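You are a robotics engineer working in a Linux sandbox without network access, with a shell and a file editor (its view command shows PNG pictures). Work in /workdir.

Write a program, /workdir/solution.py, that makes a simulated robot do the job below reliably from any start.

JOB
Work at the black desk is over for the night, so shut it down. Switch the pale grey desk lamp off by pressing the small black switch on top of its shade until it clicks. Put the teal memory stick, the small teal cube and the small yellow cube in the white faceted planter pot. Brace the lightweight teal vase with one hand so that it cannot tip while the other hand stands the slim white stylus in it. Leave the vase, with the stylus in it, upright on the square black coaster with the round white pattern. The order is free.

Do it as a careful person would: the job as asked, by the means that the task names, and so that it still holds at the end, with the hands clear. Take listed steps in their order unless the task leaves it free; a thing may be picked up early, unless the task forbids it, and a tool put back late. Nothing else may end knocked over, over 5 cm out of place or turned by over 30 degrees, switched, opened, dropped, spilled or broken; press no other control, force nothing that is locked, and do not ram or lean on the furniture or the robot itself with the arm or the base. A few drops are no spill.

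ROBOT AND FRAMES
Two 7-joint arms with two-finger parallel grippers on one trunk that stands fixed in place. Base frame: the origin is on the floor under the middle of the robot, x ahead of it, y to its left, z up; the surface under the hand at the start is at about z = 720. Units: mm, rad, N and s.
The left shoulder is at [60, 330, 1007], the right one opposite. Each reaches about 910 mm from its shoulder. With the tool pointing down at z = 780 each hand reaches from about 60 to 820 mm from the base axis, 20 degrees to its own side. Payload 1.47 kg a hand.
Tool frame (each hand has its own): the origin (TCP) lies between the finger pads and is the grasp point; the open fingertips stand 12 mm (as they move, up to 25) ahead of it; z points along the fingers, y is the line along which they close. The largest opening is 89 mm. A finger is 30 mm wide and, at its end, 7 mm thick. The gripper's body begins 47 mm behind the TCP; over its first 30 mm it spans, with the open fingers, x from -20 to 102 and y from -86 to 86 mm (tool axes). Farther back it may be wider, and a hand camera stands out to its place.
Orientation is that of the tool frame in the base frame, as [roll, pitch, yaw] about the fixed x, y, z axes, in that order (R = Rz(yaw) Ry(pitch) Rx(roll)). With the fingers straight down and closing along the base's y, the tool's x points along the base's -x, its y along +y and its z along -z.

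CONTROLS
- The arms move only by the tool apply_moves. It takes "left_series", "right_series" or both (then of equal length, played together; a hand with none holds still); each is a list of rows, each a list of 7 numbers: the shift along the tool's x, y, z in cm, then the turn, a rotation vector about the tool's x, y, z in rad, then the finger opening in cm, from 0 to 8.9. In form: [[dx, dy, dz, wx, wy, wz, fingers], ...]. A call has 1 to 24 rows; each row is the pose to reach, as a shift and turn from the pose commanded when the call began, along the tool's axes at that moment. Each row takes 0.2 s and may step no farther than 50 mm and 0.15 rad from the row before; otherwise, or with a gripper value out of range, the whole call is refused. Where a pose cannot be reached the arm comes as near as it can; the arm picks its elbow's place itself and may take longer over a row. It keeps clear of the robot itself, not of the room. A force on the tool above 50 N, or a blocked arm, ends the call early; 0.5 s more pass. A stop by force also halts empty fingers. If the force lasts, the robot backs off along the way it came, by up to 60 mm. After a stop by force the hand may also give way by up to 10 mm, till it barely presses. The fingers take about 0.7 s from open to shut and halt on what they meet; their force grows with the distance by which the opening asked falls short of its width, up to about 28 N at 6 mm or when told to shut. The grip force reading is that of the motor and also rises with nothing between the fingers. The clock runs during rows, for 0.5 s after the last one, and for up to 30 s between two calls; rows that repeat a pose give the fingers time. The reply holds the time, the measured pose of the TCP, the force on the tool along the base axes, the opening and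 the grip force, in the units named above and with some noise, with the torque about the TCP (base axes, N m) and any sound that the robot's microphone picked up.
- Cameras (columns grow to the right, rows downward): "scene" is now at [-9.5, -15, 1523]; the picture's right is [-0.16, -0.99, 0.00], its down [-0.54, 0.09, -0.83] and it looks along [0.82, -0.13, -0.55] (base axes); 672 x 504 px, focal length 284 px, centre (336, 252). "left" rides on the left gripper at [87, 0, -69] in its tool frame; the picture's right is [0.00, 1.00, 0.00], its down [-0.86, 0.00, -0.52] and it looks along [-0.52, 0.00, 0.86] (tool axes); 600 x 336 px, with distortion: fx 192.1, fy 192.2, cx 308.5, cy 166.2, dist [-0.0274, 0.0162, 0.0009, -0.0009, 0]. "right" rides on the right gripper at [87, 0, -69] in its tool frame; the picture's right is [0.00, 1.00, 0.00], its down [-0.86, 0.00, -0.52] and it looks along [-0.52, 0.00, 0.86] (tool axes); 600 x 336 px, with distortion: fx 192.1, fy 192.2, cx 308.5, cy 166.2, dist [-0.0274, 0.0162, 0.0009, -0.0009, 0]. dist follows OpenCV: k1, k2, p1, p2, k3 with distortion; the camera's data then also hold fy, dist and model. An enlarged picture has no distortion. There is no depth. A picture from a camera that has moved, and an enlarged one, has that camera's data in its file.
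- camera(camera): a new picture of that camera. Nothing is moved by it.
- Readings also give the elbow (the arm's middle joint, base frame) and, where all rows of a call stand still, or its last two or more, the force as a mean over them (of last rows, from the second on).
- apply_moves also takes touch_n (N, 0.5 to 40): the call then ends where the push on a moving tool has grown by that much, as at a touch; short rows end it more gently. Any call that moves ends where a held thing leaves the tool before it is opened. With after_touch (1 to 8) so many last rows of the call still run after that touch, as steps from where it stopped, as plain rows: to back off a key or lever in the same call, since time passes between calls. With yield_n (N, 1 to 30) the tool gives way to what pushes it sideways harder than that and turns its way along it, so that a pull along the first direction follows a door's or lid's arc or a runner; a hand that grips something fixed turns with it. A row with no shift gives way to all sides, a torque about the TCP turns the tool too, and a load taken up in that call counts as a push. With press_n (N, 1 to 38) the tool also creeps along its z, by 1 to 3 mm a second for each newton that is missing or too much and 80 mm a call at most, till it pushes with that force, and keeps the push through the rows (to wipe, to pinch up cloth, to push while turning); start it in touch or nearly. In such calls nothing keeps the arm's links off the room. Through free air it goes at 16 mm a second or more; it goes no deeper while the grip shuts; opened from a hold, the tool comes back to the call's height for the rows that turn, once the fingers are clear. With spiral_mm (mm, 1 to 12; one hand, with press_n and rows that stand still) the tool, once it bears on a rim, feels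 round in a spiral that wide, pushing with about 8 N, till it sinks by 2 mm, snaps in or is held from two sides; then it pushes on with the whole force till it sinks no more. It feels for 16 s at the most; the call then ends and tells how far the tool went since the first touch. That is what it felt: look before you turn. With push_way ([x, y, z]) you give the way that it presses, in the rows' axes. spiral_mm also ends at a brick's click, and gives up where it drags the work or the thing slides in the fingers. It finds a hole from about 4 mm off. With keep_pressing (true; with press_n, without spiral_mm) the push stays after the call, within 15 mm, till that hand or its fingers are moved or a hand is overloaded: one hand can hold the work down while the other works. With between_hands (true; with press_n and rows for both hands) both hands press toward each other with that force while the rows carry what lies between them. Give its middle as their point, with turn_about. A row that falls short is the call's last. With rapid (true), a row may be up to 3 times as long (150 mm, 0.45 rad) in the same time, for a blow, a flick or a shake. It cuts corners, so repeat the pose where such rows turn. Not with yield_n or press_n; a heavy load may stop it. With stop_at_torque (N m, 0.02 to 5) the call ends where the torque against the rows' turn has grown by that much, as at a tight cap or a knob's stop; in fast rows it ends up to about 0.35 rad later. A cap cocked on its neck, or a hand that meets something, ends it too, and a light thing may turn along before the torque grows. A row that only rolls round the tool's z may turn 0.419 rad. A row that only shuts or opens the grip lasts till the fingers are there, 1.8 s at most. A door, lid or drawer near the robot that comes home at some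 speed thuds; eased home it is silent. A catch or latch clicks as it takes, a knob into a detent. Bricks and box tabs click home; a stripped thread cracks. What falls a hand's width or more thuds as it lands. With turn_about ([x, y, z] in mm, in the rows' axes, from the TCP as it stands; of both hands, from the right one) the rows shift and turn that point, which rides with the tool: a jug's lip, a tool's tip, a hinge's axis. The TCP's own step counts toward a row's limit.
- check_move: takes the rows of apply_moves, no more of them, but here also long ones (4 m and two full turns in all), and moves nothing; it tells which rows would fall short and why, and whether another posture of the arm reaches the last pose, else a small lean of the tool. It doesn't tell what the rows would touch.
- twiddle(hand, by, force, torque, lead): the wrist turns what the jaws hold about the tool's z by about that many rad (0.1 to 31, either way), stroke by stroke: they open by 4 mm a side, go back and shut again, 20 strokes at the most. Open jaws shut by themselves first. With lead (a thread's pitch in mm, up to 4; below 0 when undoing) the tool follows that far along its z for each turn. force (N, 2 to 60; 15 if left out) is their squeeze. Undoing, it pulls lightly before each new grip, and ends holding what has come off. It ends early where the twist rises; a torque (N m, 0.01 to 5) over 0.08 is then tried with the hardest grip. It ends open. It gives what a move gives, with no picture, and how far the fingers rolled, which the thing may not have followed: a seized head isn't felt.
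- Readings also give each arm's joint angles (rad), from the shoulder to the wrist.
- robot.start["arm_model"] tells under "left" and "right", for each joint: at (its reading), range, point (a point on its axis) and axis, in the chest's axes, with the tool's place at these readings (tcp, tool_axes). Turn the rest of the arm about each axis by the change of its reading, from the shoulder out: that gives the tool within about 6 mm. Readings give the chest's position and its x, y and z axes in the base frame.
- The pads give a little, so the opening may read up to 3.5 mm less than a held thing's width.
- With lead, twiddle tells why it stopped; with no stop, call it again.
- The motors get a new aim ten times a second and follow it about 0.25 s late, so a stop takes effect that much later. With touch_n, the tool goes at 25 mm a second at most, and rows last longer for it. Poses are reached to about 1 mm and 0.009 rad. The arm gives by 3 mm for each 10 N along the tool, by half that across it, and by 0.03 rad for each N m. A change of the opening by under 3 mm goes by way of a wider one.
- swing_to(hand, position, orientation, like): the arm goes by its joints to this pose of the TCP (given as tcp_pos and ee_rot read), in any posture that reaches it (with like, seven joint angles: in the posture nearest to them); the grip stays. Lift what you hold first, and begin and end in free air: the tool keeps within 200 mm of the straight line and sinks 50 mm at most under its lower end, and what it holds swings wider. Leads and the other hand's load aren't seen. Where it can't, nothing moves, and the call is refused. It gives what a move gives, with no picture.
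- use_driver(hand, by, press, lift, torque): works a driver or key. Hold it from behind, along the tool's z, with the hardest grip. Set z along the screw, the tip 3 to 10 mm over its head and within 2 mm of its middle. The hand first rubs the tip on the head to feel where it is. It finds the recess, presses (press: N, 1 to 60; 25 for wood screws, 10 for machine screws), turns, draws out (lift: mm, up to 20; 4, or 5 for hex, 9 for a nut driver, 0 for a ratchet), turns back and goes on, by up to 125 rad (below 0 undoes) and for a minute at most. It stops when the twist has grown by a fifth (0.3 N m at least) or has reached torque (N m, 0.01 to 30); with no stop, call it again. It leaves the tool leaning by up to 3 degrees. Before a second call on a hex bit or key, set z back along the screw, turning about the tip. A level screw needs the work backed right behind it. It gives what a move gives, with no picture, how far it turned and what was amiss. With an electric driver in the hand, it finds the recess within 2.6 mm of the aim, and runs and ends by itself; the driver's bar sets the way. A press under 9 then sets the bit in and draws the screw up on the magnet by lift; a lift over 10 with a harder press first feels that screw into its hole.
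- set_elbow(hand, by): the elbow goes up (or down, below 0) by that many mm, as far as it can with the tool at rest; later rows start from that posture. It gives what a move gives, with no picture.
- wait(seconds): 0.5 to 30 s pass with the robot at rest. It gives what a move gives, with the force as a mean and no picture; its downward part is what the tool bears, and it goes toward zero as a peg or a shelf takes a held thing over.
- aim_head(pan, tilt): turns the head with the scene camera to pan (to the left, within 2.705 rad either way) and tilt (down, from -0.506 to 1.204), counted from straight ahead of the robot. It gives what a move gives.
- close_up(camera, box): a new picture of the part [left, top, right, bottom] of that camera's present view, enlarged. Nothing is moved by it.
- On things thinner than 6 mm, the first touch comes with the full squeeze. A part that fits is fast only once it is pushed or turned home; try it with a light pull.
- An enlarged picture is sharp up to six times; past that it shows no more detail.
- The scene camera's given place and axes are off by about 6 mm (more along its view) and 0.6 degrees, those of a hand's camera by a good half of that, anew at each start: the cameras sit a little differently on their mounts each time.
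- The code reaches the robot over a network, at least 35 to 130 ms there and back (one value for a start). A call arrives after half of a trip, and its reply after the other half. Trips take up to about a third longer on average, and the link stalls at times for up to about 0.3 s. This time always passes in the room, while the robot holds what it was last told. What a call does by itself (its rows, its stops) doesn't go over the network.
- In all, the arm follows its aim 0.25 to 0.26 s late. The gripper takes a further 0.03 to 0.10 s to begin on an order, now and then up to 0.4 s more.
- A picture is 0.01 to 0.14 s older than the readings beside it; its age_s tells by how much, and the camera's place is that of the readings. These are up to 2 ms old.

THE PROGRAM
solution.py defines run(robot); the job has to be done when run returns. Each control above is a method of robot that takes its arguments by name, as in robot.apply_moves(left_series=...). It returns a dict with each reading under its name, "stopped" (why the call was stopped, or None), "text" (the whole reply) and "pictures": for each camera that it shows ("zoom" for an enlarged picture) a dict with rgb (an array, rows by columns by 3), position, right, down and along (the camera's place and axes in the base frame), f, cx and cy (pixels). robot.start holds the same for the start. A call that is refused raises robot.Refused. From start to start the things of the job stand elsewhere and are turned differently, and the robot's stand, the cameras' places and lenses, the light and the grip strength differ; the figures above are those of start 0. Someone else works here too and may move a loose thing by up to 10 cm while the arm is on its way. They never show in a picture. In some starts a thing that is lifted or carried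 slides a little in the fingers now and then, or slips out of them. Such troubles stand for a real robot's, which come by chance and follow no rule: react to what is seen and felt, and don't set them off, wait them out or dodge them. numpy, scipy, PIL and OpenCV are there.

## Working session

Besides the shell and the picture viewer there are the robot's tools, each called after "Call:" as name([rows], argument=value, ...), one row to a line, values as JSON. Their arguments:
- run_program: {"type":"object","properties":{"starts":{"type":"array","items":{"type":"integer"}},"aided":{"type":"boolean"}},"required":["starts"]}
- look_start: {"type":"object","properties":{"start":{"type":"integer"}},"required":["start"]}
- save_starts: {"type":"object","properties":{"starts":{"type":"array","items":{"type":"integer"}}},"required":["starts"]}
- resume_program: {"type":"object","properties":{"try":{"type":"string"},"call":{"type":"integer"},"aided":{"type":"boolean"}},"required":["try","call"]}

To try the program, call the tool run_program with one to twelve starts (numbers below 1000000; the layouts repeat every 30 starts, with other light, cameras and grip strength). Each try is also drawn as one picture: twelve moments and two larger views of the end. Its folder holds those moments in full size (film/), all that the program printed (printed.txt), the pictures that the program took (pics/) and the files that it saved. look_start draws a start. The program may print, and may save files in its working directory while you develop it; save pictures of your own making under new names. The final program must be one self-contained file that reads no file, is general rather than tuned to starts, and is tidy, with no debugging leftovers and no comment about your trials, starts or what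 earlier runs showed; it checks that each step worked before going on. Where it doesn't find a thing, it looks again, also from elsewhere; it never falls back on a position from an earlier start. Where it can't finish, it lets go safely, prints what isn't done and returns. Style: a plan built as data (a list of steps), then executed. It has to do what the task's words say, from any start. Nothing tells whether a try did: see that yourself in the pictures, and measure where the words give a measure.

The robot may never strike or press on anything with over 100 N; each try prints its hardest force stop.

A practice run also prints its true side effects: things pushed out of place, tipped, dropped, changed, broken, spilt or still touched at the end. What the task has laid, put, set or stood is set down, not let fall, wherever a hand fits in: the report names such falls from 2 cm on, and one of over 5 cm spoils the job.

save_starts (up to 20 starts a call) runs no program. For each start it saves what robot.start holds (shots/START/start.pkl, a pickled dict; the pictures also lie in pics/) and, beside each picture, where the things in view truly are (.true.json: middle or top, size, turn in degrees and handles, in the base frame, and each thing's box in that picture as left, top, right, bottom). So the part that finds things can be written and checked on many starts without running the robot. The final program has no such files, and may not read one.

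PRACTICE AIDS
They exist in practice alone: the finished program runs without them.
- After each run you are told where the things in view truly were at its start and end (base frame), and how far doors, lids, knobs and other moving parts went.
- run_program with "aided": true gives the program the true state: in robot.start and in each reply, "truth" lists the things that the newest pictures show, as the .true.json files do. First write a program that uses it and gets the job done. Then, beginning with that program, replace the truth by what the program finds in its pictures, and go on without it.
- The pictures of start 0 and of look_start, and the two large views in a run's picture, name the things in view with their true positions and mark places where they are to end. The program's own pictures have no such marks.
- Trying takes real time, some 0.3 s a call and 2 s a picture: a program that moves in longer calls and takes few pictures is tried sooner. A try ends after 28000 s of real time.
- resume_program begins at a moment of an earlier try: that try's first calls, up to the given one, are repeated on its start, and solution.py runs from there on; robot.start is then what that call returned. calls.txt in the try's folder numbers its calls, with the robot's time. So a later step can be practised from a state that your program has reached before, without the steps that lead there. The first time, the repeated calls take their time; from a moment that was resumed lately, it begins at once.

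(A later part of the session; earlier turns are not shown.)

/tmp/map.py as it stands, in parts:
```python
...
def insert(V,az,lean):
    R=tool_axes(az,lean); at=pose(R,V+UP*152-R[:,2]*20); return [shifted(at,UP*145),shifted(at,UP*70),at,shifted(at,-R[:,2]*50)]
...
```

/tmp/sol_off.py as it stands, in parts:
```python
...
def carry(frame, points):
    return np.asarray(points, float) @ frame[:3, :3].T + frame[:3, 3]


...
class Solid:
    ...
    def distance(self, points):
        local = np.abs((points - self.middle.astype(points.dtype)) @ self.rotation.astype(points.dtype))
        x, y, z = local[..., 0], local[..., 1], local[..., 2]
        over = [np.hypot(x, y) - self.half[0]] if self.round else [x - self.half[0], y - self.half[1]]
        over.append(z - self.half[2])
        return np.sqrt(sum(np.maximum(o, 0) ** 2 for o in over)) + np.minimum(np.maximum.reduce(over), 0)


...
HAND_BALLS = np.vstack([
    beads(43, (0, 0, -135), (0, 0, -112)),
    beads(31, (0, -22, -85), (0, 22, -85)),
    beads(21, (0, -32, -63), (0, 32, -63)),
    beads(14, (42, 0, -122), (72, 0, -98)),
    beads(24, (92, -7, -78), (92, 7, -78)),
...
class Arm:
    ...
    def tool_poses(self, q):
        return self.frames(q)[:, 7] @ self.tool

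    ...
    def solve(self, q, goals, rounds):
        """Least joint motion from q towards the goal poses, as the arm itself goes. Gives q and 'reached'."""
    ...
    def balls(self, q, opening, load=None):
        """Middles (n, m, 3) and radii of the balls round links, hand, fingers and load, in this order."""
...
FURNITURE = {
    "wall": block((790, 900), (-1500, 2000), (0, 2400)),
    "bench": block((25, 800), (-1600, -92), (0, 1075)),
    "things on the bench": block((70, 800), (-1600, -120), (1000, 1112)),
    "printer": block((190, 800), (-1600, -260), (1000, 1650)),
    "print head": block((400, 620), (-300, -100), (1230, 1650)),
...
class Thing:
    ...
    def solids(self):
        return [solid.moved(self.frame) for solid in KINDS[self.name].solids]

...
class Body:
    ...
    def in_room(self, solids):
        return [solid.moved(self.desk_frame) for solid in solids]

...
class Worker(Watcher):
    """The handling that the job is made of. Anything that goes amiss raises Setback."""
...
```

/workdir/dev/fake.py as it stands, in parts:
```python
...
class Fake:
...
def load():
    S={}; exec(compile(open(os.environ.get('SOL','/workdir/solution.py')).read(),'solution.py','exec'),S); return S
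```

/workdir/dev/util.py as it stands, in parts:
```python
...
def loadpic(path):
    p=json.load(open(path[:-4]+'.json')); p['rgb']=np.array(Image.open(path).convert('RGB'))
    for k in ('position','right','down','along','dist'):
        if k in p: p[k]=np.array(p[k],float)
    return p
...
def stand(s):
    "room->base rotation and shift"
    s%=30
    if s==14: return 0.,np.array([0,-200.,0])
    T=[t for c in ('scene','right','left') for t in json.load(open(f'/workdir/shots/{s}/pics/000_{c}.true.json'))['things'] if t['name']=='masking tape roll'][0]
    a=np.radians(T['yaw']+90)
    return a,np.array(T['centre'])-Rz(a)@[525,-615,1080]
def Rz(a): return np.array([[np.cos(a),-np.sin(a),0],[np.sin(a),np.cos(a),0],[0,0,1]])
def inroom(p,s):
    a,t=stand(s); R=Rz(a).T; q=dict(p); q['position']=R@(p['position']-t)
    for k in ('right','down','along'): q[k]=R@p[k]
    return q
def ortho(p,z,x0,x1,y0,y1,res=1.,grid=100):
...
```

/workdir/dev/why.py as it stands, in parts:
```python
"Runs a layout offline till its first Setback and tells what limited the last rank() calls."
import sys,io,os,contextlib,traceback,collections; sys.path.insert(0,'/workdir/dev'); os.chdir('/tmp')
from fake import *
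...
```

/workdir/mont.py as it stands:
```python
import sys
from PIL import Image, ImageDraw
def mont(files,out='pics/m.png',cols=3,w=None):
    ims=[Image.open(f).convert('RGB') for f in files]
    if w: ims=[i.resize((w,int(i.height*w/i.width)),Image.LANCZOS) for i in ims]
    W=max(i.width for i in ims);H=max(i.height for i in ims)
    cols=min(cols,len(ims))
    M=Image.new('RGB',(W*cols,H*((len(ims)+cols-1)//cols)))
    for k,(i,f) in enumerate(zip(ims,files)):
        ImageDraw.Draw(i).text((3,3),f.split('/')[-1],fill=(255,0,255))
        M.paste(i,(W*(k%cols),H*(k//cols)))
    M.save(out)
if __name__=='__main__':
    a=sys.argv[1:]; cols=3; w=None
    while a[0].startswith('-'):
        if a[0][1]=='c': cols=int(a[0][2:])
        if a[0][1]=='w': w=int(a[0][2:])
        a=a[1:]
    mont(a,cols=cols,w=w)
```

View /workdir/pics/m.png

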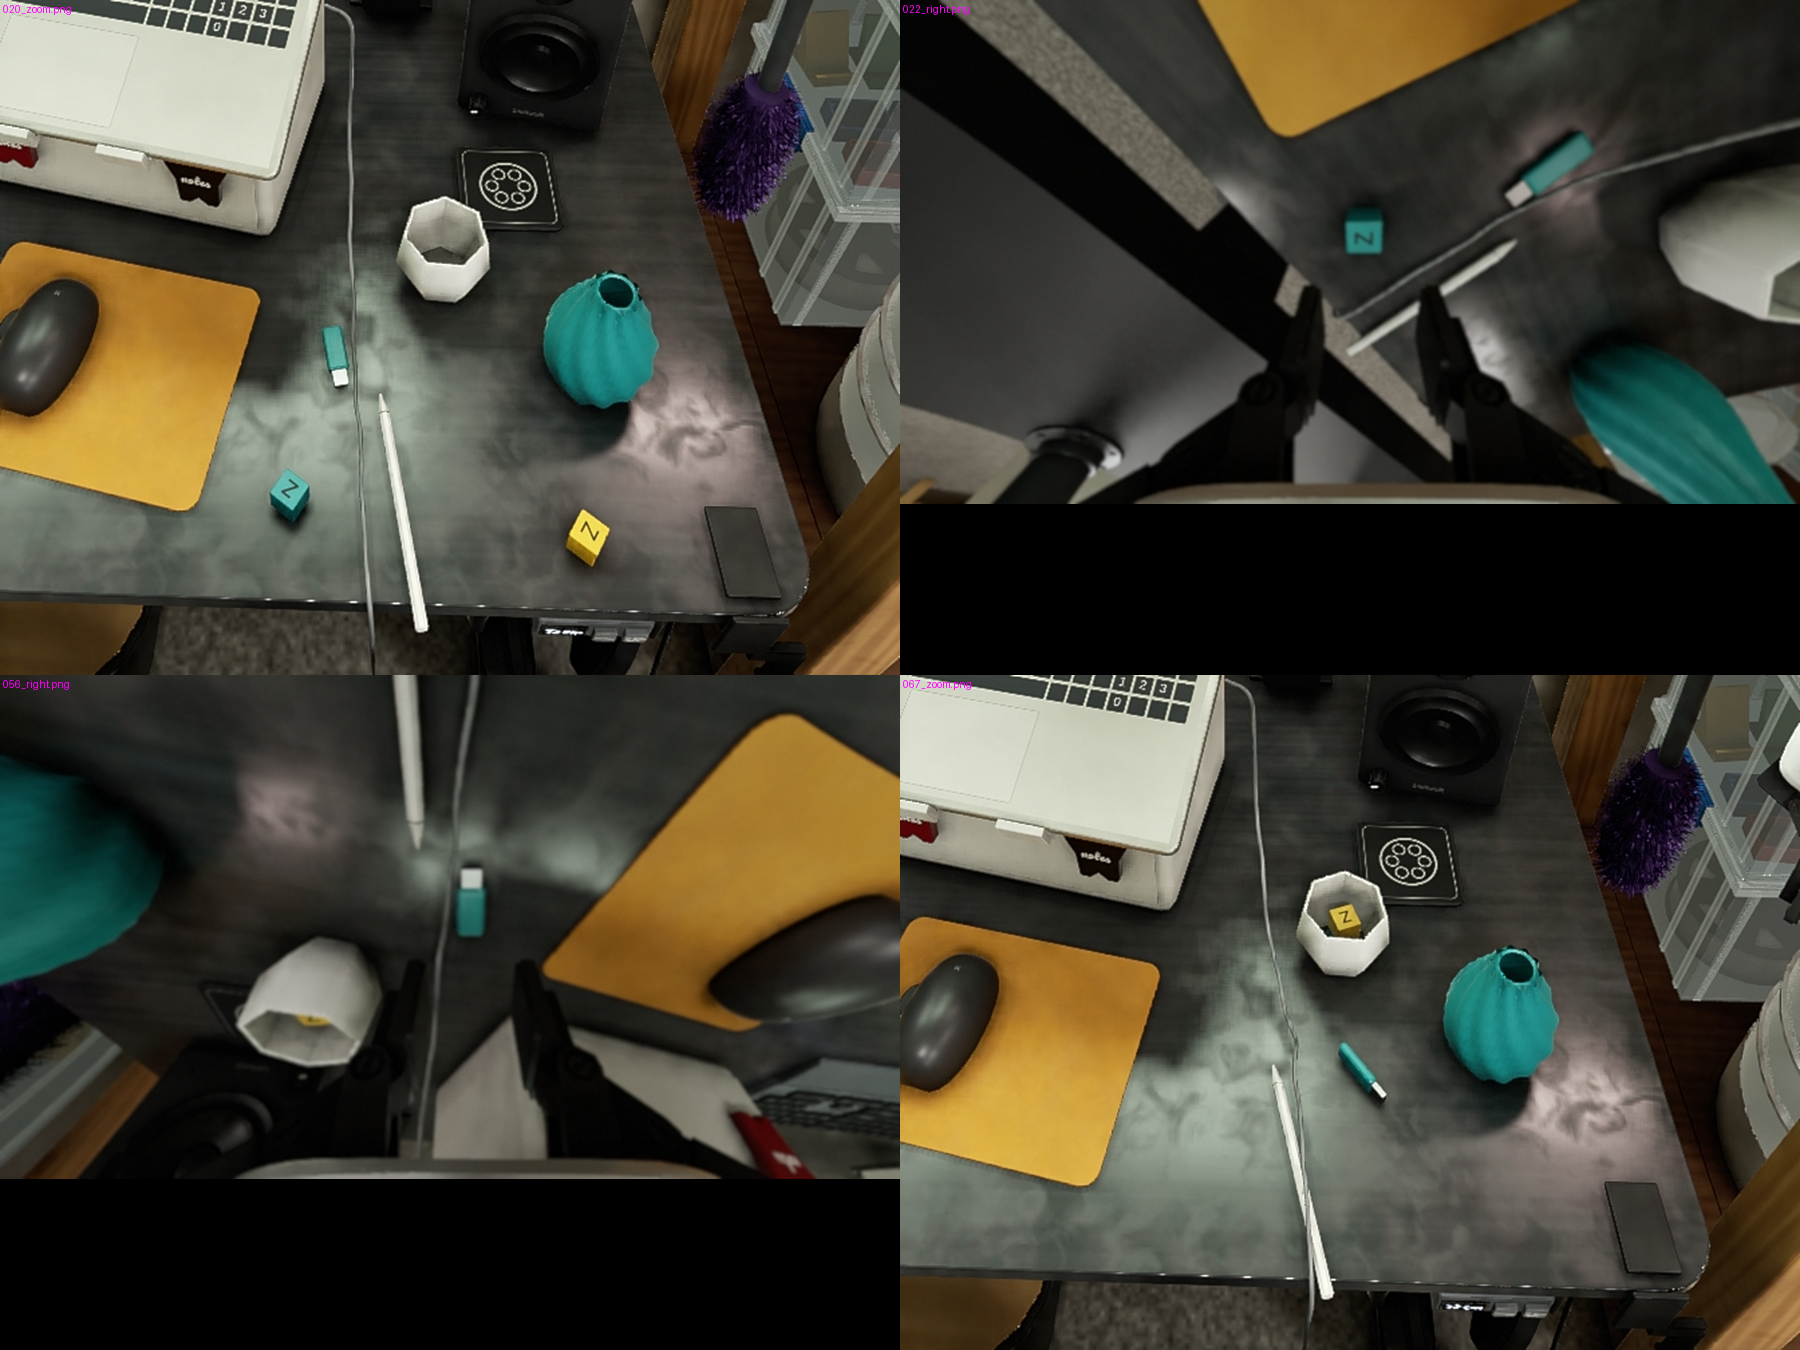

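```bash
cd /workdir && cat > dev/near.py <<'E'
import sys; sys.path.insert(0,'/workdir/dev')
from util import *
def truth(s):
    T=json.load(open(f'/workdir/shots/{s}/pics/000_scene.true.json'))['things']
    return T
for s in range(30):
    a,t=stand(s); R=Rz(a).T; out=[]
    for x in truth(s):
        if x['name'] in('memory stick','stylus','test cube','printed planter','printed vase'):
            c=R@(np.array(x['centre'])-t); yaw=np.radians(x['yaw'])-a
            hx,hy={'memory stick':(26.5,9),'stylus':(83,4.5),'test cube':(11,11),'printed planter':(0,0),'printed vase':(0,0)}[x['name']]
            P=np.array([c+Rz(yaw)@[i*hx,j*hy,0] for i in(-1,1) for j in(-1,1)])
            ly=np.interp(P[:,0],[280,485,560],[-72,-58,-57]); d=P[:,1]-ly
            g=0 if d.min()<0<d.max() else np.abs(d).min()
            if 'printed' in x['name']: g-=43
            if g<28: out.append(f"{x['name'].split()[-1]}({c[0]:.0f},{c[1]:.0f},z{c[2]:.0f},y{np.degrees(yaw)%180:.0f}) gap {g:.0f}")
    print(s,' | '.join(out))
E
python3 dev/near.py
cat > dev/o30.py <<'E'
import sys; sys.path.insert(0,'/workdir/dev')
from util import *
ims=[]
for s in range(30):
    p=inroom(loadpic(f'/workdir/shots/{s}/pics/000_scene.png'),s)
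    im=ortho(p,722,260,580,-180,60,res=1.,grid=0); cv2.putText(im,str(s),(3,14),0,.5,(255,0,255),1); ims.append(im)
Image.fromarray(np.vstack([np.hstack(ims[k:k+8]+[ims[0]*0]*(8-len(ims[k:k+8]))) for k in range(0,30,8)])).save('/workdir/pics/m.png')
E
python3 dev/o30.py
```

```text
0 stick(425,-111,z724,y78) gap 21 | planter(654,-98,z752,y104) gap -2
1 stick(460,-43,z724,y11) gap 4 | stylus(346,-94,z724,y9) gap 15
2 planter(586,-99,z752,y84) gap -1 | stylus(454,-60,z724,y82) gap 0
3 planter(696,-102,z752,y93) gap 2 | cube(379,-99,z731,y150) gap 18
4 cube(599,-53,z731,y159) gap 0 | stylus(412,-165,z724,y92) gap 19
5 stick(358,-89,z724,y39) gap 0 | planter(557,-100,z752,y143) gap -0
6 cube(348,-75,z733,y105) gap 0
7 cube(293,-29,z731,y124) gap 27 | stylus(450,-68,z724,y94) gap 0
8 stick(408,-96,z724,y57) gap 6 | stylus(302,-64,z724,y85) gap 0
9 stick(389,-100,z724,y22) gap 19 | planter(503,-124,z752,y66) gap 23 | cube(457,-41,z731,y131) gap 3 | cube(315,-111,z731,y37) gap 26
10 planter(475,-111,z752,y86) gap 9 | cube(350,-39,z731,y71) gap 14 | stylus(394,-155,z724,y98) gap 7
11 planter(576,-93,z752,y158) gap -7 | cube(331,-29,z731,y11) gap 27 | cube(404,-33,z731,y76) gap 17
12 planter(559,-108,z752,y88) gap 8 | cube(436,-25,z731,y58) gap 21
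13 stick(459,-43,z724,y135) gap 0 | planter(725,-100,z752,y5) gap 0
14 planter(578,-101,z752,y13) gap 1 | cube(432,-47,z731,y92) gap 3
15 planter(528,-125,z752,y163) gap 25 | cube(323,-48,z731,y151) gap 6 | cube(292,-98,z731,y173) gap 14
16 planter(561,-98,z752,y51) gap -2
17 planter(437,-109,z752,y78) gap 5
18 stick(332,-55,z724,y76) gap 0 | cube(428,-85,z731,y81) gap 10
19 stick(390,-34,z724,y43) gap 7 | planter(465,-121,z752,y79) gap 19 | stylus(374,-163,z724,y105) gap 15
20 stick(297,-65,z724,y161) gap 0 | planter(455,-119,z752,y89) gap 16 | cube(424,-39,z731,y167) gap 9
21 stylus(345,-170,z724,y99) gap 19
22 planter(635,-96,z752,y26) gap -4 | stylus(380,-84,z724,y159) gap 0
23 planter(547,-84,z752,y5) gap -16 | cube(340,-49,z731,y173) gap 6
24 cube(457,-99,z731,y68) gap 24 | stylus(323,-151,z724,y104) gap 0
25 stick(394,-99,z724,y45) gap 11
26 cube(526,-76,z731,y18) gap 5
27 stick(447,-29,z724,y31) gap 11 | cube(319,-112,z731,y38) gap 27
28 stick(444,-87,z724,y118) gap 0
29 
```

View /workdir/pics/m.png

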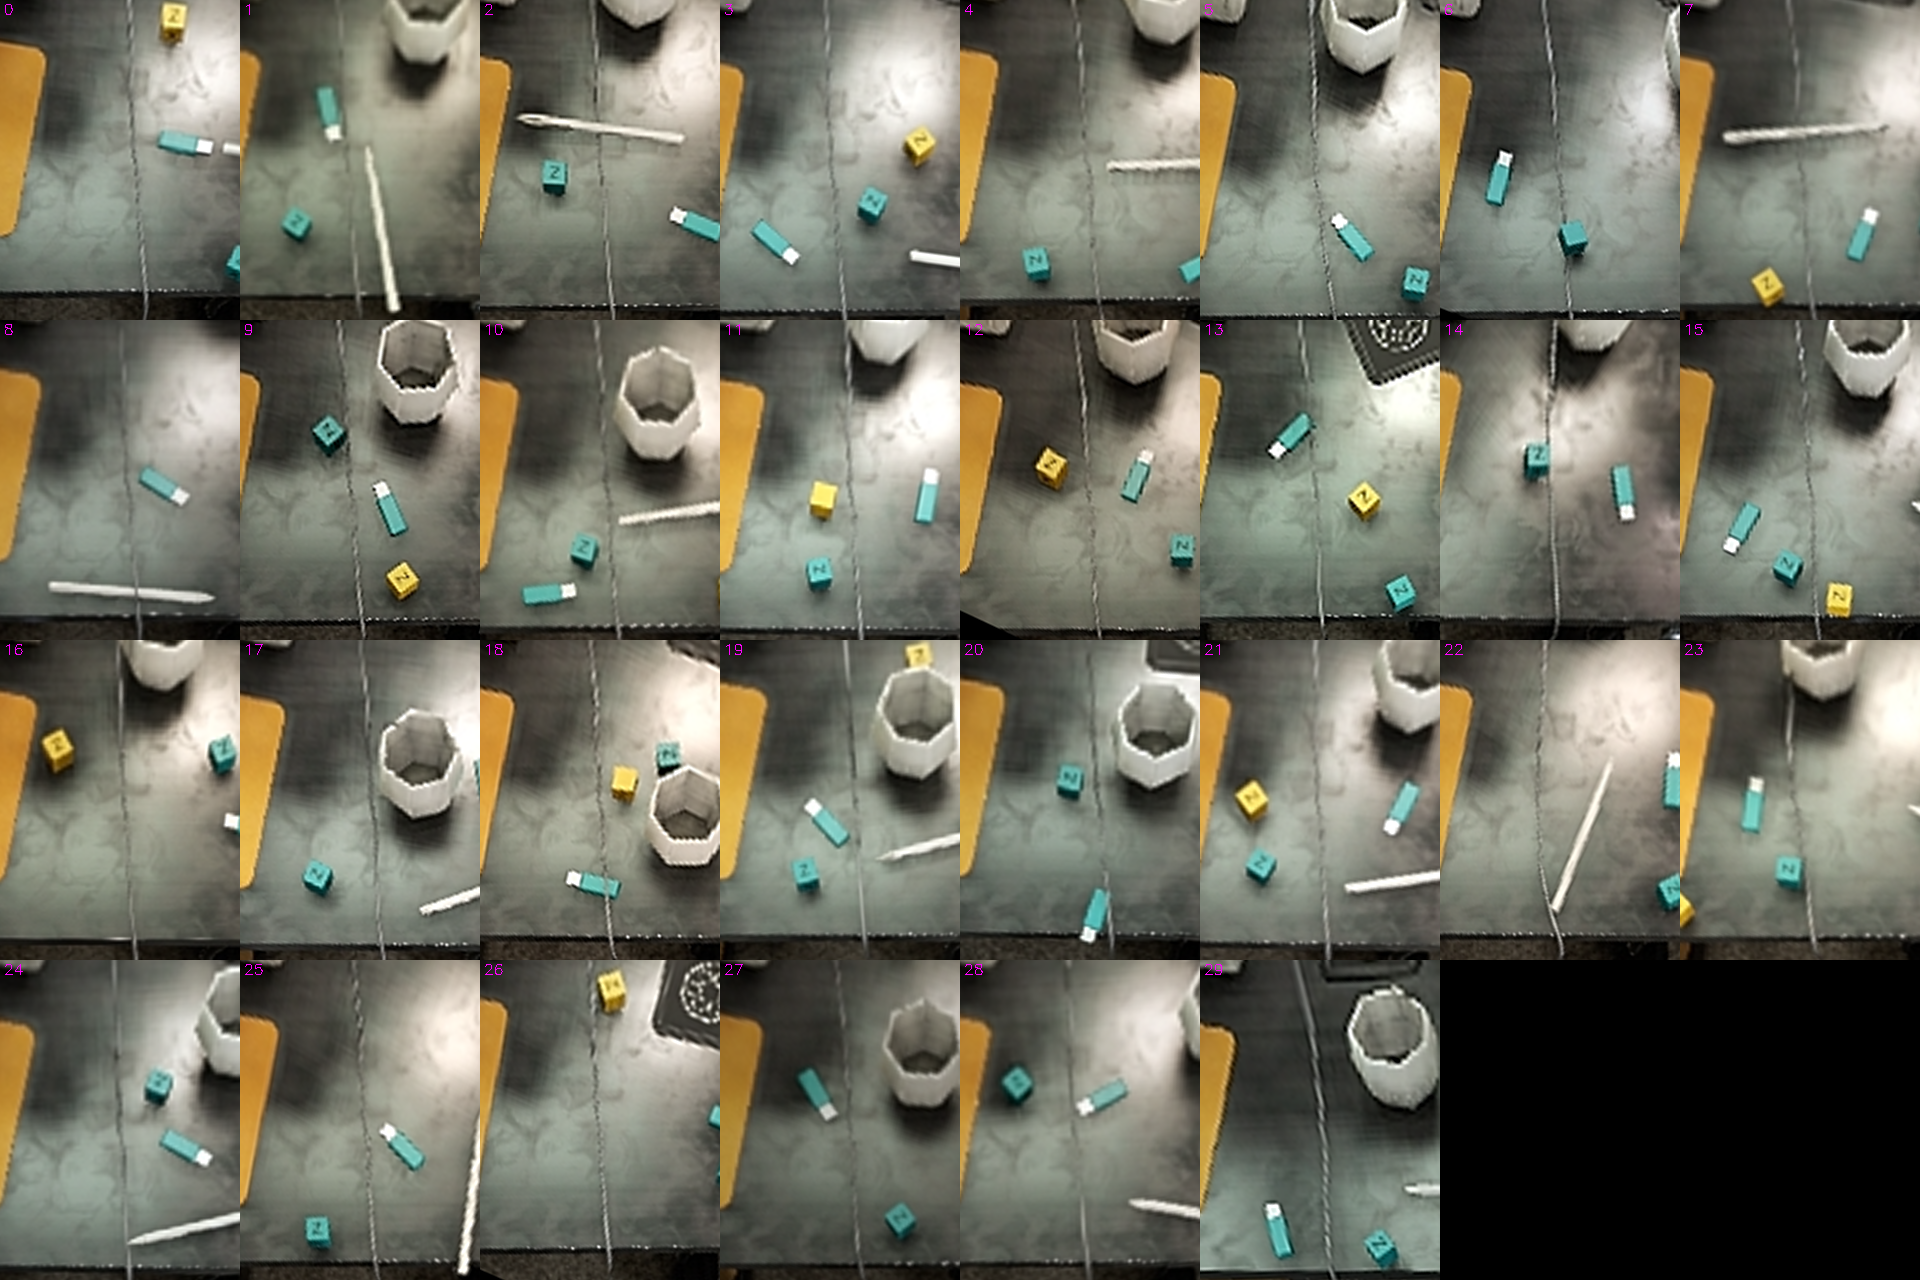

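```bash
cd /workdir && for s in 47 59; do echo "--- $s"; grep -B4 -A1 MOVED runs/010_start$s/printed.txt | cut -c1-190; grep -E "^==|Setback" runs/010_start$s/printed.txt | tr '\n' ';'; echo; done
```

```text
--- 47
  [113] t=220.7 (0+3s) apply r6 [406.3, 91.7, 809.3] F=[0.1, 0.2, 1.1] w=88.7 q=[0.6, 0.6, 0.1, 2.5, -0.3, -0.8, -0.1]  
  [114] t=222.1 (0+2s) apply r4 [405.1, 92.1, 787.7] F=[-0.2, -0.9, 0.8] w=88.7 q=[0.6, 0.6, 0.1, 2.5, -0.3, -0.9, -0.1]  
  [115] t=223.5 (0+4s) apply r1 [405.3, 91.9, 787.8] F=[-0.18, -0.3, 0.07] w=83.2 q=[0.6, 0.6, 0.1, 2.5, -0.3, -0.9, -0.1]  
  [116] t=224.7 (0+5s) apply r3 [405.0, 91.6, 805.8] F=[-0.3, 0.0, -0.3] w=83.2 q=[0.6, 0.6, 0.1, 2.5, -0.3, -0.8, -0.1]  
      MOVED stylus [413.0, 95.0, 807.0] -> [412.0, 94.0, 825.0]
  [117] t=227.0 (0+9s) apply r7 [552.7, 49.6, 807.9] F=[0.0, -1.0, -1.0] w=83.2 q=[0.6, 0.7, 0.0, 2.2, -0.1, -0.7, -0.0]  
      MOVED stylus [412.0, 94.0, 825.0] -> [560.0, 49.0, 827.0]
  [118] camera right pic 22
  [119] t=228.6 (0+9s) apply r5 [647.4, 22.9, 811.3] F=[-0.3, 1.8, 2.8] w=83.2 q=[0.6, 0.8, -0.1, 2.0, 0.1, -0.6, -0.0]  
      MOVED memory stick [437.0, -9.0, 772.0] -> [443.0, -23.0, 772.0]
      MOVED printed planter [436.0, -9.0, 752.0] -> [442.0, -22.0, 752.0]
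      MOVED test cube [436.0, -10.0, 735.0] -> [441.0, -22.0, 735.0]
      MOVED test cube2 [438.0, -8.0, 757.0] -> [444.0, -22.0, 757.0]
      MOVED stylus [560.0, 49.0, 827.0] -> [652.0, 19.0, 830.0]
  [120] t=229.8 (0+10s) apply r3 [691.6, 16.1, 817.0] F=[-7.3, 9.2, 11.3] w=83.2 q=[0.7, 0.8, -0.2, 1.8, 0.3, -0.5, -0.0]  
      MOVED stylus [652.0, 19.0, 830.0] -> [687.0, 13.0, 835.0]
Setback: the right hand did not arrive: None.
== recover
== put_vase_aside
  [121] t=231.8 (0+16s) apply r7 [594.2, 6.5, 810.0] F=[0.5, -0.1, -0.5] w=83.2 q=[0.8, 0.7, -0.2, 2.2, 0.4, -0.6, -0.0]  
      MOVED stylus [687.0, 13.0, 835.0] -> [590.0, 4.0, 828.0]
  [122] t=235.2 (0+25s) apply r16 [592.9, 13.7, 788.5] F=[-1.1, 0.2, 1.1] w=82.7 q=[0.9, 0.8, -0.1, 2.1, 0.4, -0.7, -0.0] stopped in row 14 (right hand): the force on the tool changed by as 
      MOVED stylus [590.0, 4.0, 828.0] -> [591.0, 12.0, 807.0]
  [123] t=236.1 (0+7s) apply r1 [592.9, 13.7, 788.6] F=[-0.05, 0.68, 0.24] w=88.7 q=[0.9, 0.8, -0.1, 2.1, 0.4, -0.7, -0.0]  
--
  [130] camera right pic 24
  [131] t=256.5 (0+7s) apply r6 [594.6, 13.1, 811.2] F=[0.6, -0.3, 0.1] w=89.0 q=[0.7, 0.6, -0.3, 1.9, 1.7, 0.9, -2.3]  
  [132] t=257.9 (0+5s) apply r4 [596.0, 11.7, 787.5] F=[-0.2, 0.0, 0.2] w=89.0 q=[0.7, 0.7, -0.3, 1.8, 1.7, 0.9, -2.3]  
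  [133] t=259.4 (0+5s) apply r1 [595.8, 11.8, 787.8] F=[-0.08, -0.27, 0.42] w=82.2 q=[0.7, 0.7, -0.3, 1.8, 1.7, 0.9, -2.3]  
      MOVED stylus [591.0, 11.0, 807.0] -> [598.0, 9.0, 807.0]
  [134] t=260.5 (0+10s) apply r3 [595.5, 12.1, 807.0] F=[-0.3, -0.3, -1.0] w=82.2 q=[0.7, 0.7, -0.3, 1.9, 1.7, 0.9, -2.3]  
      MOVED stylus [598.0, 9.0, 807.0] -> [598.0, 9.0, 826.0]
  [135] camera right pic 25
  [136] t=261.7 (0+9s) apply r3 [628.1, -20.7, 805.5] F=[0.4, -0.5, -0.8] w=82.2 q=[0.7, 0.6, -0.3, 1.9, 2.0, 0.7, -2.3]  
      MOVED stylus [597.0, 9.0, 826.0] -> [628.0, -24.0, 825.0]
  [137] t=263.5 (0+13s) apply r5 [677.1, -12.0, 810.0] F=[0.3, 0.2, -0.8] w=82.2 q=[0.9, 0.8, -0.4, 1.7, 2.6, 0.2, -2.3]  
      MOVED stylus [628.0, -24.0, 825.0] -> [674.0, -9.0, 829.0]
  [138] t=264.4 (0+7s) apply r2 [696.2, 6.6, 809.3] F=[-0.3, 0.4, -1.1] w=82.2 q=[1.0, 0.9, -0.5, 1.4, 2.8, 0.0, -2.3]  
      MOVED stylus [674.0, -9.0, 829.0] -> [693.0, 10.0, 828.0]
  [139] t=267.3 (0+20s) apply r12 [696.2, 7.8, 792.3] F=[-0.9, 0.6, 0.9] w=81.7 q=[1.0, 1.0, -0.6, 1.4, 2.7, 0.1, -2.2] stopped in row 11 (right hand): the force on the tool changed by as mu
      MOVED stylus [693.0, 10.0, 828.0] -> [701.0, 10.0, 809.0]
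  [140] t=268.2 (0+7s) apply r1 [696.2, 7.7, 792.2] F=[-0.16, 0.08, 0.27] w=88.7 q=[1.0, 1.0, -0.6, 1.4, 2.7, 0.1, -2.2]  
== switch_lamp_off;== stow teal cube;== park left;== park right;== pick teal cube ;== stow yellow cube;== pick yellow cube ;== stow memory stick;== pick memory stick ;== pick memory stick ;== put_aside;== pick memory stick ;== stand_stylus;== carry_vase [405.  95. 720.];== pick stylus ;== brace_vase ;== lower_stylus [-143.   -0.   55.] [-1. -0.  0.];== park left;== carry_vase [698.   8. 724.];Setback: the right hand did not arrive: None.;== recover;== put_vase_aside;== park left;== park right;== carry_vase [698.   8. 724.];== recover;== park left;== park right;
--- 59
  [101] t=196.3 (0+2s) apply r6 [587.9, -246.2, 809.0] F=[-1.1, 0.6, -0.8] w=88.6 q=[0.6, 0.5, -0.7, 2.2, 1.7, 1.1, -2.4]  
  [102] t=197.7 (0+2s) apply r4 [588.3, -247.4, 788.0] F=[-0.2, -0.5, 0.1] w=88.6 q=[0.6, 0.6, -0.7, 2.2, 1.8, 1.1, -2.5]  
  [103] t=199.2 (0+4s) apply r1 [588.2, -247.6, 788.2] F=[-0.15, 0.13, 0.39] w=82.0 q=[0.6, 0.6, -0.7, 2.2, 1.8, 1.1, -2.5]  
  [104] t=200.4 (0+4s) apply r3 [587.7, -246.7, 806.0] F=[0.0, 1.0, -1.1] w=82.0 q=[0.6, 0.5, -0.7, 2.2, 1.7, 1.1, -2.4]  
      MOVED stylus [587.0, -251.0, 807.0] -> [586.0, -250.0, 825.0]
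  [105] t=202.6 (0+7s) apply r4 [606.2, -314.5, 805.7] F=[-0.6, 0.1, 0.2] w=0.3 q=[0.5, 0.5, -0.8, 2.2, 1.9, 1.1, -2.4] stopped in row 4 (right hand): the held thing left the tool; the comma
      MOVED stylus [586.0, -250.0, 825.0] -> [646.0, -270.0, 806.0]
Setback: the right hand did not arrive: stopped in row 4 (right hand): the held thing left the tool; the commanded pose is now the measured one.
--
  [114] t=221.9 (0+3s) apply r6 [645.8, -270.3, 809.8] F=[0.3, 1.0, -1.0] w=88.8 q=[0.7, 1.0, -0.2, 1.8, 1.5, -0.9, -0.4]  
  [115] t=223.3 (0+2s) apply r4 [645.5, -269.3, 787.5] F=[-0.2, 0.3, 0.5] w=88.8 q=[0.7, 1.0, -0.2, 1.7, 1.5, -0.9, -0.4]  
  [116] t=224.8 (0+4s) apply r1 [645.5, -269.8, 787.5] F=[0.0, -0.11, 0.29] w=82.8 q=[0.7, 1.0, -0.2, 1.7, 1.5, -0.9, -0.4]  
  [117] t=226.1 (0+3s) apply r3 [646.2, -270.6, 804.4] F=[-0.9, -0.2, -1.1] w=82.8 q=[0.7, 1.0, -0.2, 1.7, 1.5, -0.9, -0.4]  
      MOVED stylus [647.0, -271.0, 806.0] -> [648.0, -271.0, 823.0]
  [118] t=227.3 (0+4s) apply r3 [614.6, -328.6, 806.9] F=[0.5, 0.1, -1.7] w=82.8 q=[0.7, 0.9, -0.3, 2.1, 1.3, -0.9, -0.2]  
      MOVED stylus [648.0, -271.0, 823.0] -> [615.0, -330.0, 825.0]
  [119] camera right pic 23
  [120] t=228.6 (0+8s) apply r3 [616.4, -384.9, 807.7] F=[-0.3, 0.8, -0.1] w=82.8 q=[0.6, 0.9, -0.3, 2.2, 1.1, -0.9, -0.0]  
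      MOVED stylus [615.0, -330.0, 825.0] -> [617.0, -386.0, 826.0]
  [121] t=230.0 (0+10s) apply r4 [648.0, -443.2, 809.9] F=[0.4, 0.9, -0.4] w=82.8 q=[0.5, 0.9, -0.4, 2.1, 1.0, -0.8, 0.0]  
      MOVED memory stick [516.0, -363.0, 772.0] -> [511.0, -377.0, 772.0]
      MOVED printed planter [517.0, -364.0, 752.0] -> [512.0, -379.0, 752.0]
      MOVED test cube [517.0, -365.0, 735.0] -> [511.0, -379.0, 735.0]
      MOVED test cube2 [519.0, -366.0, 757.0] -> [513.0, -381.0, 757.0]
      MOVED stylus [617.0, -386.0, 826.0] -> [649.0, -443.0, 828.0]
  [122] t=232.4 (0+16s) apply r13 [646.8, -443.0, 797.4] F=[0.2, 0.4, -1.0] w=82.8 q=[0.5, 0.9, -0.4, 2.1, 1.0, -0.8, 0.1] stopped in row 9 (right hand): the force on the tool changed by as 
      MOVED stylus [649.0, -443.0, 828.0] -> [648.0, -443.0, 815.0]
  [123] t=233.4 (0+7s) apply r1 [646.9, -442.8, 797.5] F=[-0.02, 0.43, 0.02] w=88.7 q=[0.5, 0.9, -0.4, 2.1, 1.0, -0.8, 0.1]  
      MOVED stylus [648.0, -443.0, 815.0] -> [647.0, -443.0, 810.0]
  [124] t=236.0 (0+14s) apply r10 [597.6, -402.7, 848.4] F=[0.3, 0.4, -0.1] w=88.7 q=[0.6, 0.7, -0.3, 2.3, 1.1, -0.9, -0.0]  
== switch_lamp_off;== stow teal cube;== park left;== park right;== pick teal cube ;== stow yellow cube;== pick yellow cube ;== stow memory stick;== pick memory stick ;== stand_stylus;== carry_vase [ 590. -244.  720.];== pick stylus ;== brace_vase ;== lower_stylus [-144.   -0.   22.] [-1. -0.  0.];== park left;== carry_vase [ 650. -445.  724.];Setback: the right hand did not arrive: stopped in row 4 (right hand): the held thing left the tool; the commanded pose is now the measured one.;== recover;== park left;== park right;== carry_vase [ 650. -445.  724.];== recover;== park left;== park right;
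```

```bash
cd /workdir && sed -n 117,121p runs/010_start47/calls.txt | cut -c1-300; ls runs/010_start47/film runs/010_start47/pics | tr '\n' ' '; cat dev/links.py; cat dev/why.py | head -60
```

```text
117 227.0 s apply_moves
118 227.1 s camera
119 228.6 s apply_moves
120 229.8 s apply_moves
121 231.8 s apply_moves
runs/010_start47/film: 00_0s.png 01_20s.png 02_40s.png 03_54s.png 04_78s.png 05_95s.png 06_116s.png 07_145s.png 08_182s.png 09_203s.png 10_246s.png 11_280s.png  runs/010_start47/pics: 000_left.json 000_left.png 000_right.json 000_right.png 000_scene.json 000_scene.png 005_right.json 005_right.png 007_right.json 007_right.png 011_right.json 011_right.png 017_right.json 017_right.png 018_zoom.json 018_zoom.png 021_right.json 021_right.png 028_right.json 028_right.png 035_right.json 035_right.png 038_right.json 038_right.png 045_right.json 045_right.png 051_right.json 051_right.png 055_right.json 055_right.png 070_right.json 070_right.png 078_right.json 078_right.png 084_right.json 084_right.png 091_right.json 091_right.png 107_right.json 107_right.png 118_left.json 118_left.png 122_left.json 122_left.png 132_left.json 132_left.png 138_right.json 138_right.png 144_right.json 144_right.png 155_zoom.json 155_zoom.png 158_right.json 158_right.png 164_right.json 164_right.png 171_right.json 171_right.png 177_zoom.json 177_zoom.png def chain(l,r,*P): return [(l,a,b,r) for a,b in zip(P,P[1:])]
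LINKS=chain(0,52,(0,0,-230),(0,0,-110))+chain(1,54,(0,0,-100),(0,0,0),(0,50,0))\
+chain(2,52,(0,95,0),(0,90,115),(0,0,135),(0,0,190))\
+chain(3,50,(0,0,200),(52,15,293),(52,-40,293))\
+chain(4,48,(52,-80,293),(-25,-75,395),(-25,0,400),(-25,0,490))\
+chain(5,43,(-25,0,500),(-25,-55,570),(-25,-55,635))\
+chain(6,46,(-25,0,635),(-101,0,625),(-101,0,700))
"Runs a layout offline till its first Setback and tells what limited the last rank() calls."
import sys,io,os,contextlib,traceback,collections; sys.path.insert(0,'/workdir/dev'); os.chdir('/tmp')
from fake import *
S=load(); globals().update({k:v for k,v in S.items() if not k.startswith('_')})
def explain(w,sp,q,on_desk=True):
    m,r=sp.arm.balls(q[None],sp.opening,sp.load); m=m[0]
    link=np.concatenate([sp.arm.link_of,np.full(len(HAND_BALLS),7),np.full(len(r)-len(sp.arm.link_of)-len(HAND_BALLS),8)])
    named=[('trunk',s) for s in TRUNK]+list(zip(FURNITURE,w.in_room(FURNITURE.values())))+[(n,s) for n,t in w.things.items() for s in t.solids()]
    out=[]
    for s in sp.solids:
        n=[n for n,t in named if np.allclose(t.middle,s.middle)]; g=s.distance(m)-r; g[link<2]=999; out.append((g.min(),n[0] if n else '?',link[g.argmin()]))
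    g=sp.desk.distance(m)-r; g[link<2]=999; g[(link==8)&(g>-4)]=99; out.append((g.min(),'desk',link[g.argmin()]))
    l=np.minimum(link,7)
    for near,far in ((l<=2,l>=5),((l==3)|(l==4),l==7)): out.append((ball_gaps(m[None][:,near],r[near],m[None][:,far],r[far])[0],'self',-1))
    out.append((ball_gaps(m[None][:,l>1],r[l>1],*sp.other_balls)[0],'other',-1))
    g,n,k=min(out); return round(float(g)),n,int(k)
def go(s):
    S['RANDOM']=np.random.default_rng(s); f=Fake(s,S); calls=[]; rank=Space.rank; W=[]; init=Watcher.__init__
    def i2(self,r): init(self,r); W.append(self); f.worker=self
    Watcher.__init__=i2
    def r2(self,now,ways,*a,**k):
        o=rank(self,now,ways,*a,**k); calls.append((W[0],'left' if self.arm is W[0].arms['left'] else 'right',self,np.array(ways),o)); return o
    Space.rank=r2; rec=getattr(Worker,'recover',None)
    def stop(self,*a):
        if 'Setback' in out.getvalue(): raise KeyError('stop')
    Worker.recover=stop; out=io.StringIO()
    try:
        with contextlib.redirect_stdout(out): S['run'](f)
        print(s,'ok')
    except Exception as e: print(s,repr(e),[l for l in out.getvalue().split('\n') if l and l[0] not in ' ='][2:])
    Space.rank=rank; Watcher.__init__=init; Worker.recover=rec
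    return calls
def tell(c,top=6):
    w,hand,sp,ways,o=c; arm=sp.arm
    print(' ',hand,'ways',ways.shape,'options',len(o),'now',w.joints(hand).round(1),w.tool(hand)[:3,3].round(),'gap now',explain(w,w.space(hand),w.joints(hand),False))
    for x in o[:top]: print('    opt',round(x.cost,1),x.index,x.postures[0].round(1),x.postures[-1].round(1),ways[x.index,0,:3,3].round(),'free',explain(w,w.space(hand),x.postures[0],False))
    if o: return
    idx=np.repeat(np.arange(len(ways)),30); q,ok=arm.solve(np.random.uniform(arm.low,arm.high,(len(idx),7))*.7,ways[idx,0],30); idx,q=idx[ok],q[ok]; Q=[q]; good=np.ones(len(q),bool)
    for k in range(1,ways.shape[1]): a,ok=arm.solve(Q[-1],ways[idx,k],6); good&=ok; Q.append(a)
    G=np.array([sp.clearance(q,True) for q in Q]); g=np.where(good,G.min(0),-999); seen=set()
    for j in np.argsort(-g):
        if idx[j] in seen: continue
        seen.add(idx[j]); k=G[:,j].argmin(); T=ways[idx[j],k]
        print('    way',idx[j],'step',k,explain(w,sp,Q[k][j]),T[:3,3].round(),'z',T[:3,2].round(2),Q[k][j].round(1),good[j])
        if len(seen)>=top: break
if __name__=='__main__':
    n=1
    for a in sys.argv[1:]:
        if a[0]=='-': n=int(a[1:]); continue
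        for c in go(int(a))[-n:]: tell(c)
```

```bash
cd /workdir && cat > dev/post.py <<'E'
"explain model gaps for logged calls: post.py run callnumbers"
import sys,re,json; sys.path.insert(0,'/workdir/dev')
run=sys.argv[1]; nums=[int(x) for x in sys.argv[2:]]; sys.argv=sys.argv[:1]
from why import *
s=int(run.split('start')[1]); f=Fake(s,S); w=Worker(f)
notes=[json.loads(l) for l in open(f'/workdir/runs/{run}/state.jsonl')]
L={int(m[1]):m for l in open(f'/workdir/runs/{run}/printed.txt') for m in [re.match(r'  \[(\d+)\] t=(\S+) \S+ \w+ (\w)\d+ (\[.*?\]) F=.* w=(\S+) q=(\[.*?\])',l)] if m}
for n in nums:
    m=L[n]; t=float(m[2]); N=[x for x in notes if x['time']<=t+.2][-1]; hand={'r':'right','l':'left'}[m[3]]
    w.readings.update(N); w.desk_frame=np.array(N['desk']); w.things={k:Thing(k,v[:3],v[3]) for k,v in N['things'].items()}
    q=np.array(eval(m[6])); p=np.array(eval(m[4])); arm=w.arms[hand]
    T=arm.tool_poses(q[None])[0]; T[:3,3]=p; q=arm.solve(q[None],T,8)[0][0]
    mid,r=arm.balls(q[None],float(m[5])); mid=mid[0]; link=np.concatenate([arm.link_of,np.full(len(HAND_BALLS),7),np.full(len(r)-len(arm.link_of)-len(HAND_BALLS),8)])
    out=[]
    for name,solid in list(zip(FURNITURE,w.in_room(FURNITURE.values())))+[(k,x) for k,t in w.things.items() if k!='vase' for x in t.solids()]:
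        g=solid.distance(mid)-r; k=g.argmin()
        if g[k]<45: out.append((round(float(g[k])),name,int(link[k]),carry(np.linalg.inv(T),mid[k]).round().tolist(),r[k]))
    print(n,p,'lean',round(np.degrees(np.arccos(-T[2,2]))),'dir',round(np.degrees(np.arctan2(T[1,2],T[0,2]))),q.round(2),sorted(out))
E
python3 dev/post.py 010_start47 117 119 120 137 138 139; python3 dev/post.py 010_start59 118 120 121 122; python3 mont.py -c2 -w900 runs/010_start47/pics/{144_right,155_zoom}.png runs/010_start47/film/{10_246s,11_280s}.png
```

```text
Traceback (most recent call last):
  File "/workdir/dev/post.py", line 5, in <module>
    s=int(run.split('start')[1]); f=Fake(s,S); w=Worker(f)
          ^^^^^^^^^
AttributeError: 'function' object has no attribute 'split'
Traceback (most recent call last):
  File "/workdir/dev/post.py", line 5, in <module>
    s=int(run.split('start')[1]); f=Fake(s,S); w=Worker(f)
          ^^^^^^^^^
AttributeError: 'function' object has no attribute 'split'
```

View /workdir/pics/m.png

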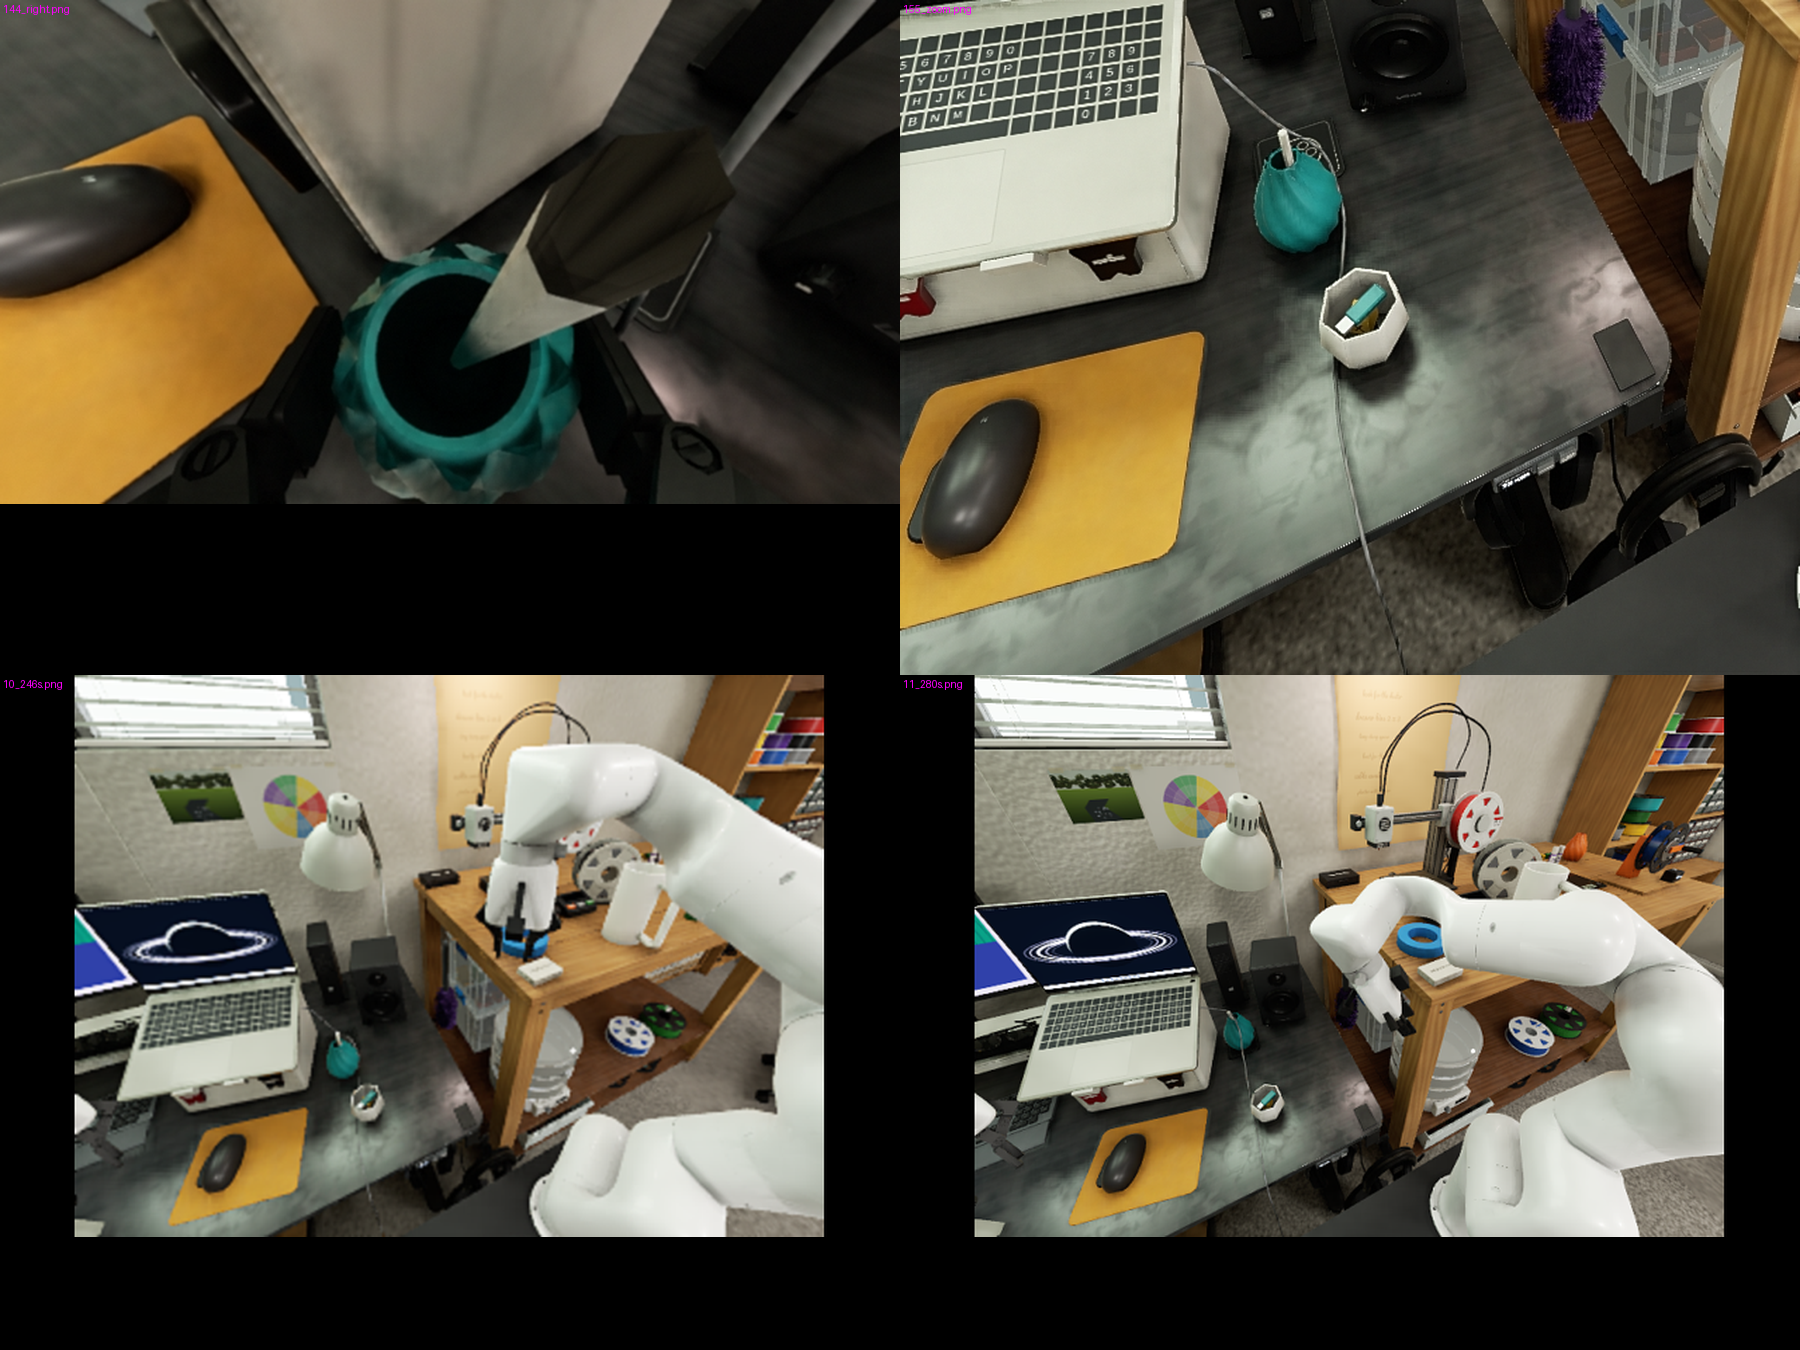

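```bash
cd /workdir && python3 mont.py -c4 -w500 $(ls runs/010_start59/pics/*.png | grep -v 000_); python3 -c "
from PIL import Image
import glob
for f in sorted(glob.glob('runs/010_start59/pics/*zoom.png')): print(f,Image.open(f).size)"; cat runs/010_start59/pics/$(ls runs/010_start59/pics | grep zoom.json | head -1) | tr -d ' \n'
```

```text
runs/010_start59/pics/019_zoom.png (672, 504)
runs/010_start59/pics/137_zoom.png (672, 504)
runs/010_start59/pics/160_zoom.png (672, 504)
{"position":[-28.3,-59.5,1526.0],"right":[-0.627,-0.7791,-0.0001],"down":[-0.4086,0.3289,-0.8514],"along":[0.6633,-0.5338,-0.5245],"f":870.0,"cx":506.3,"cy":-79.3,"age_s":0.109}
```

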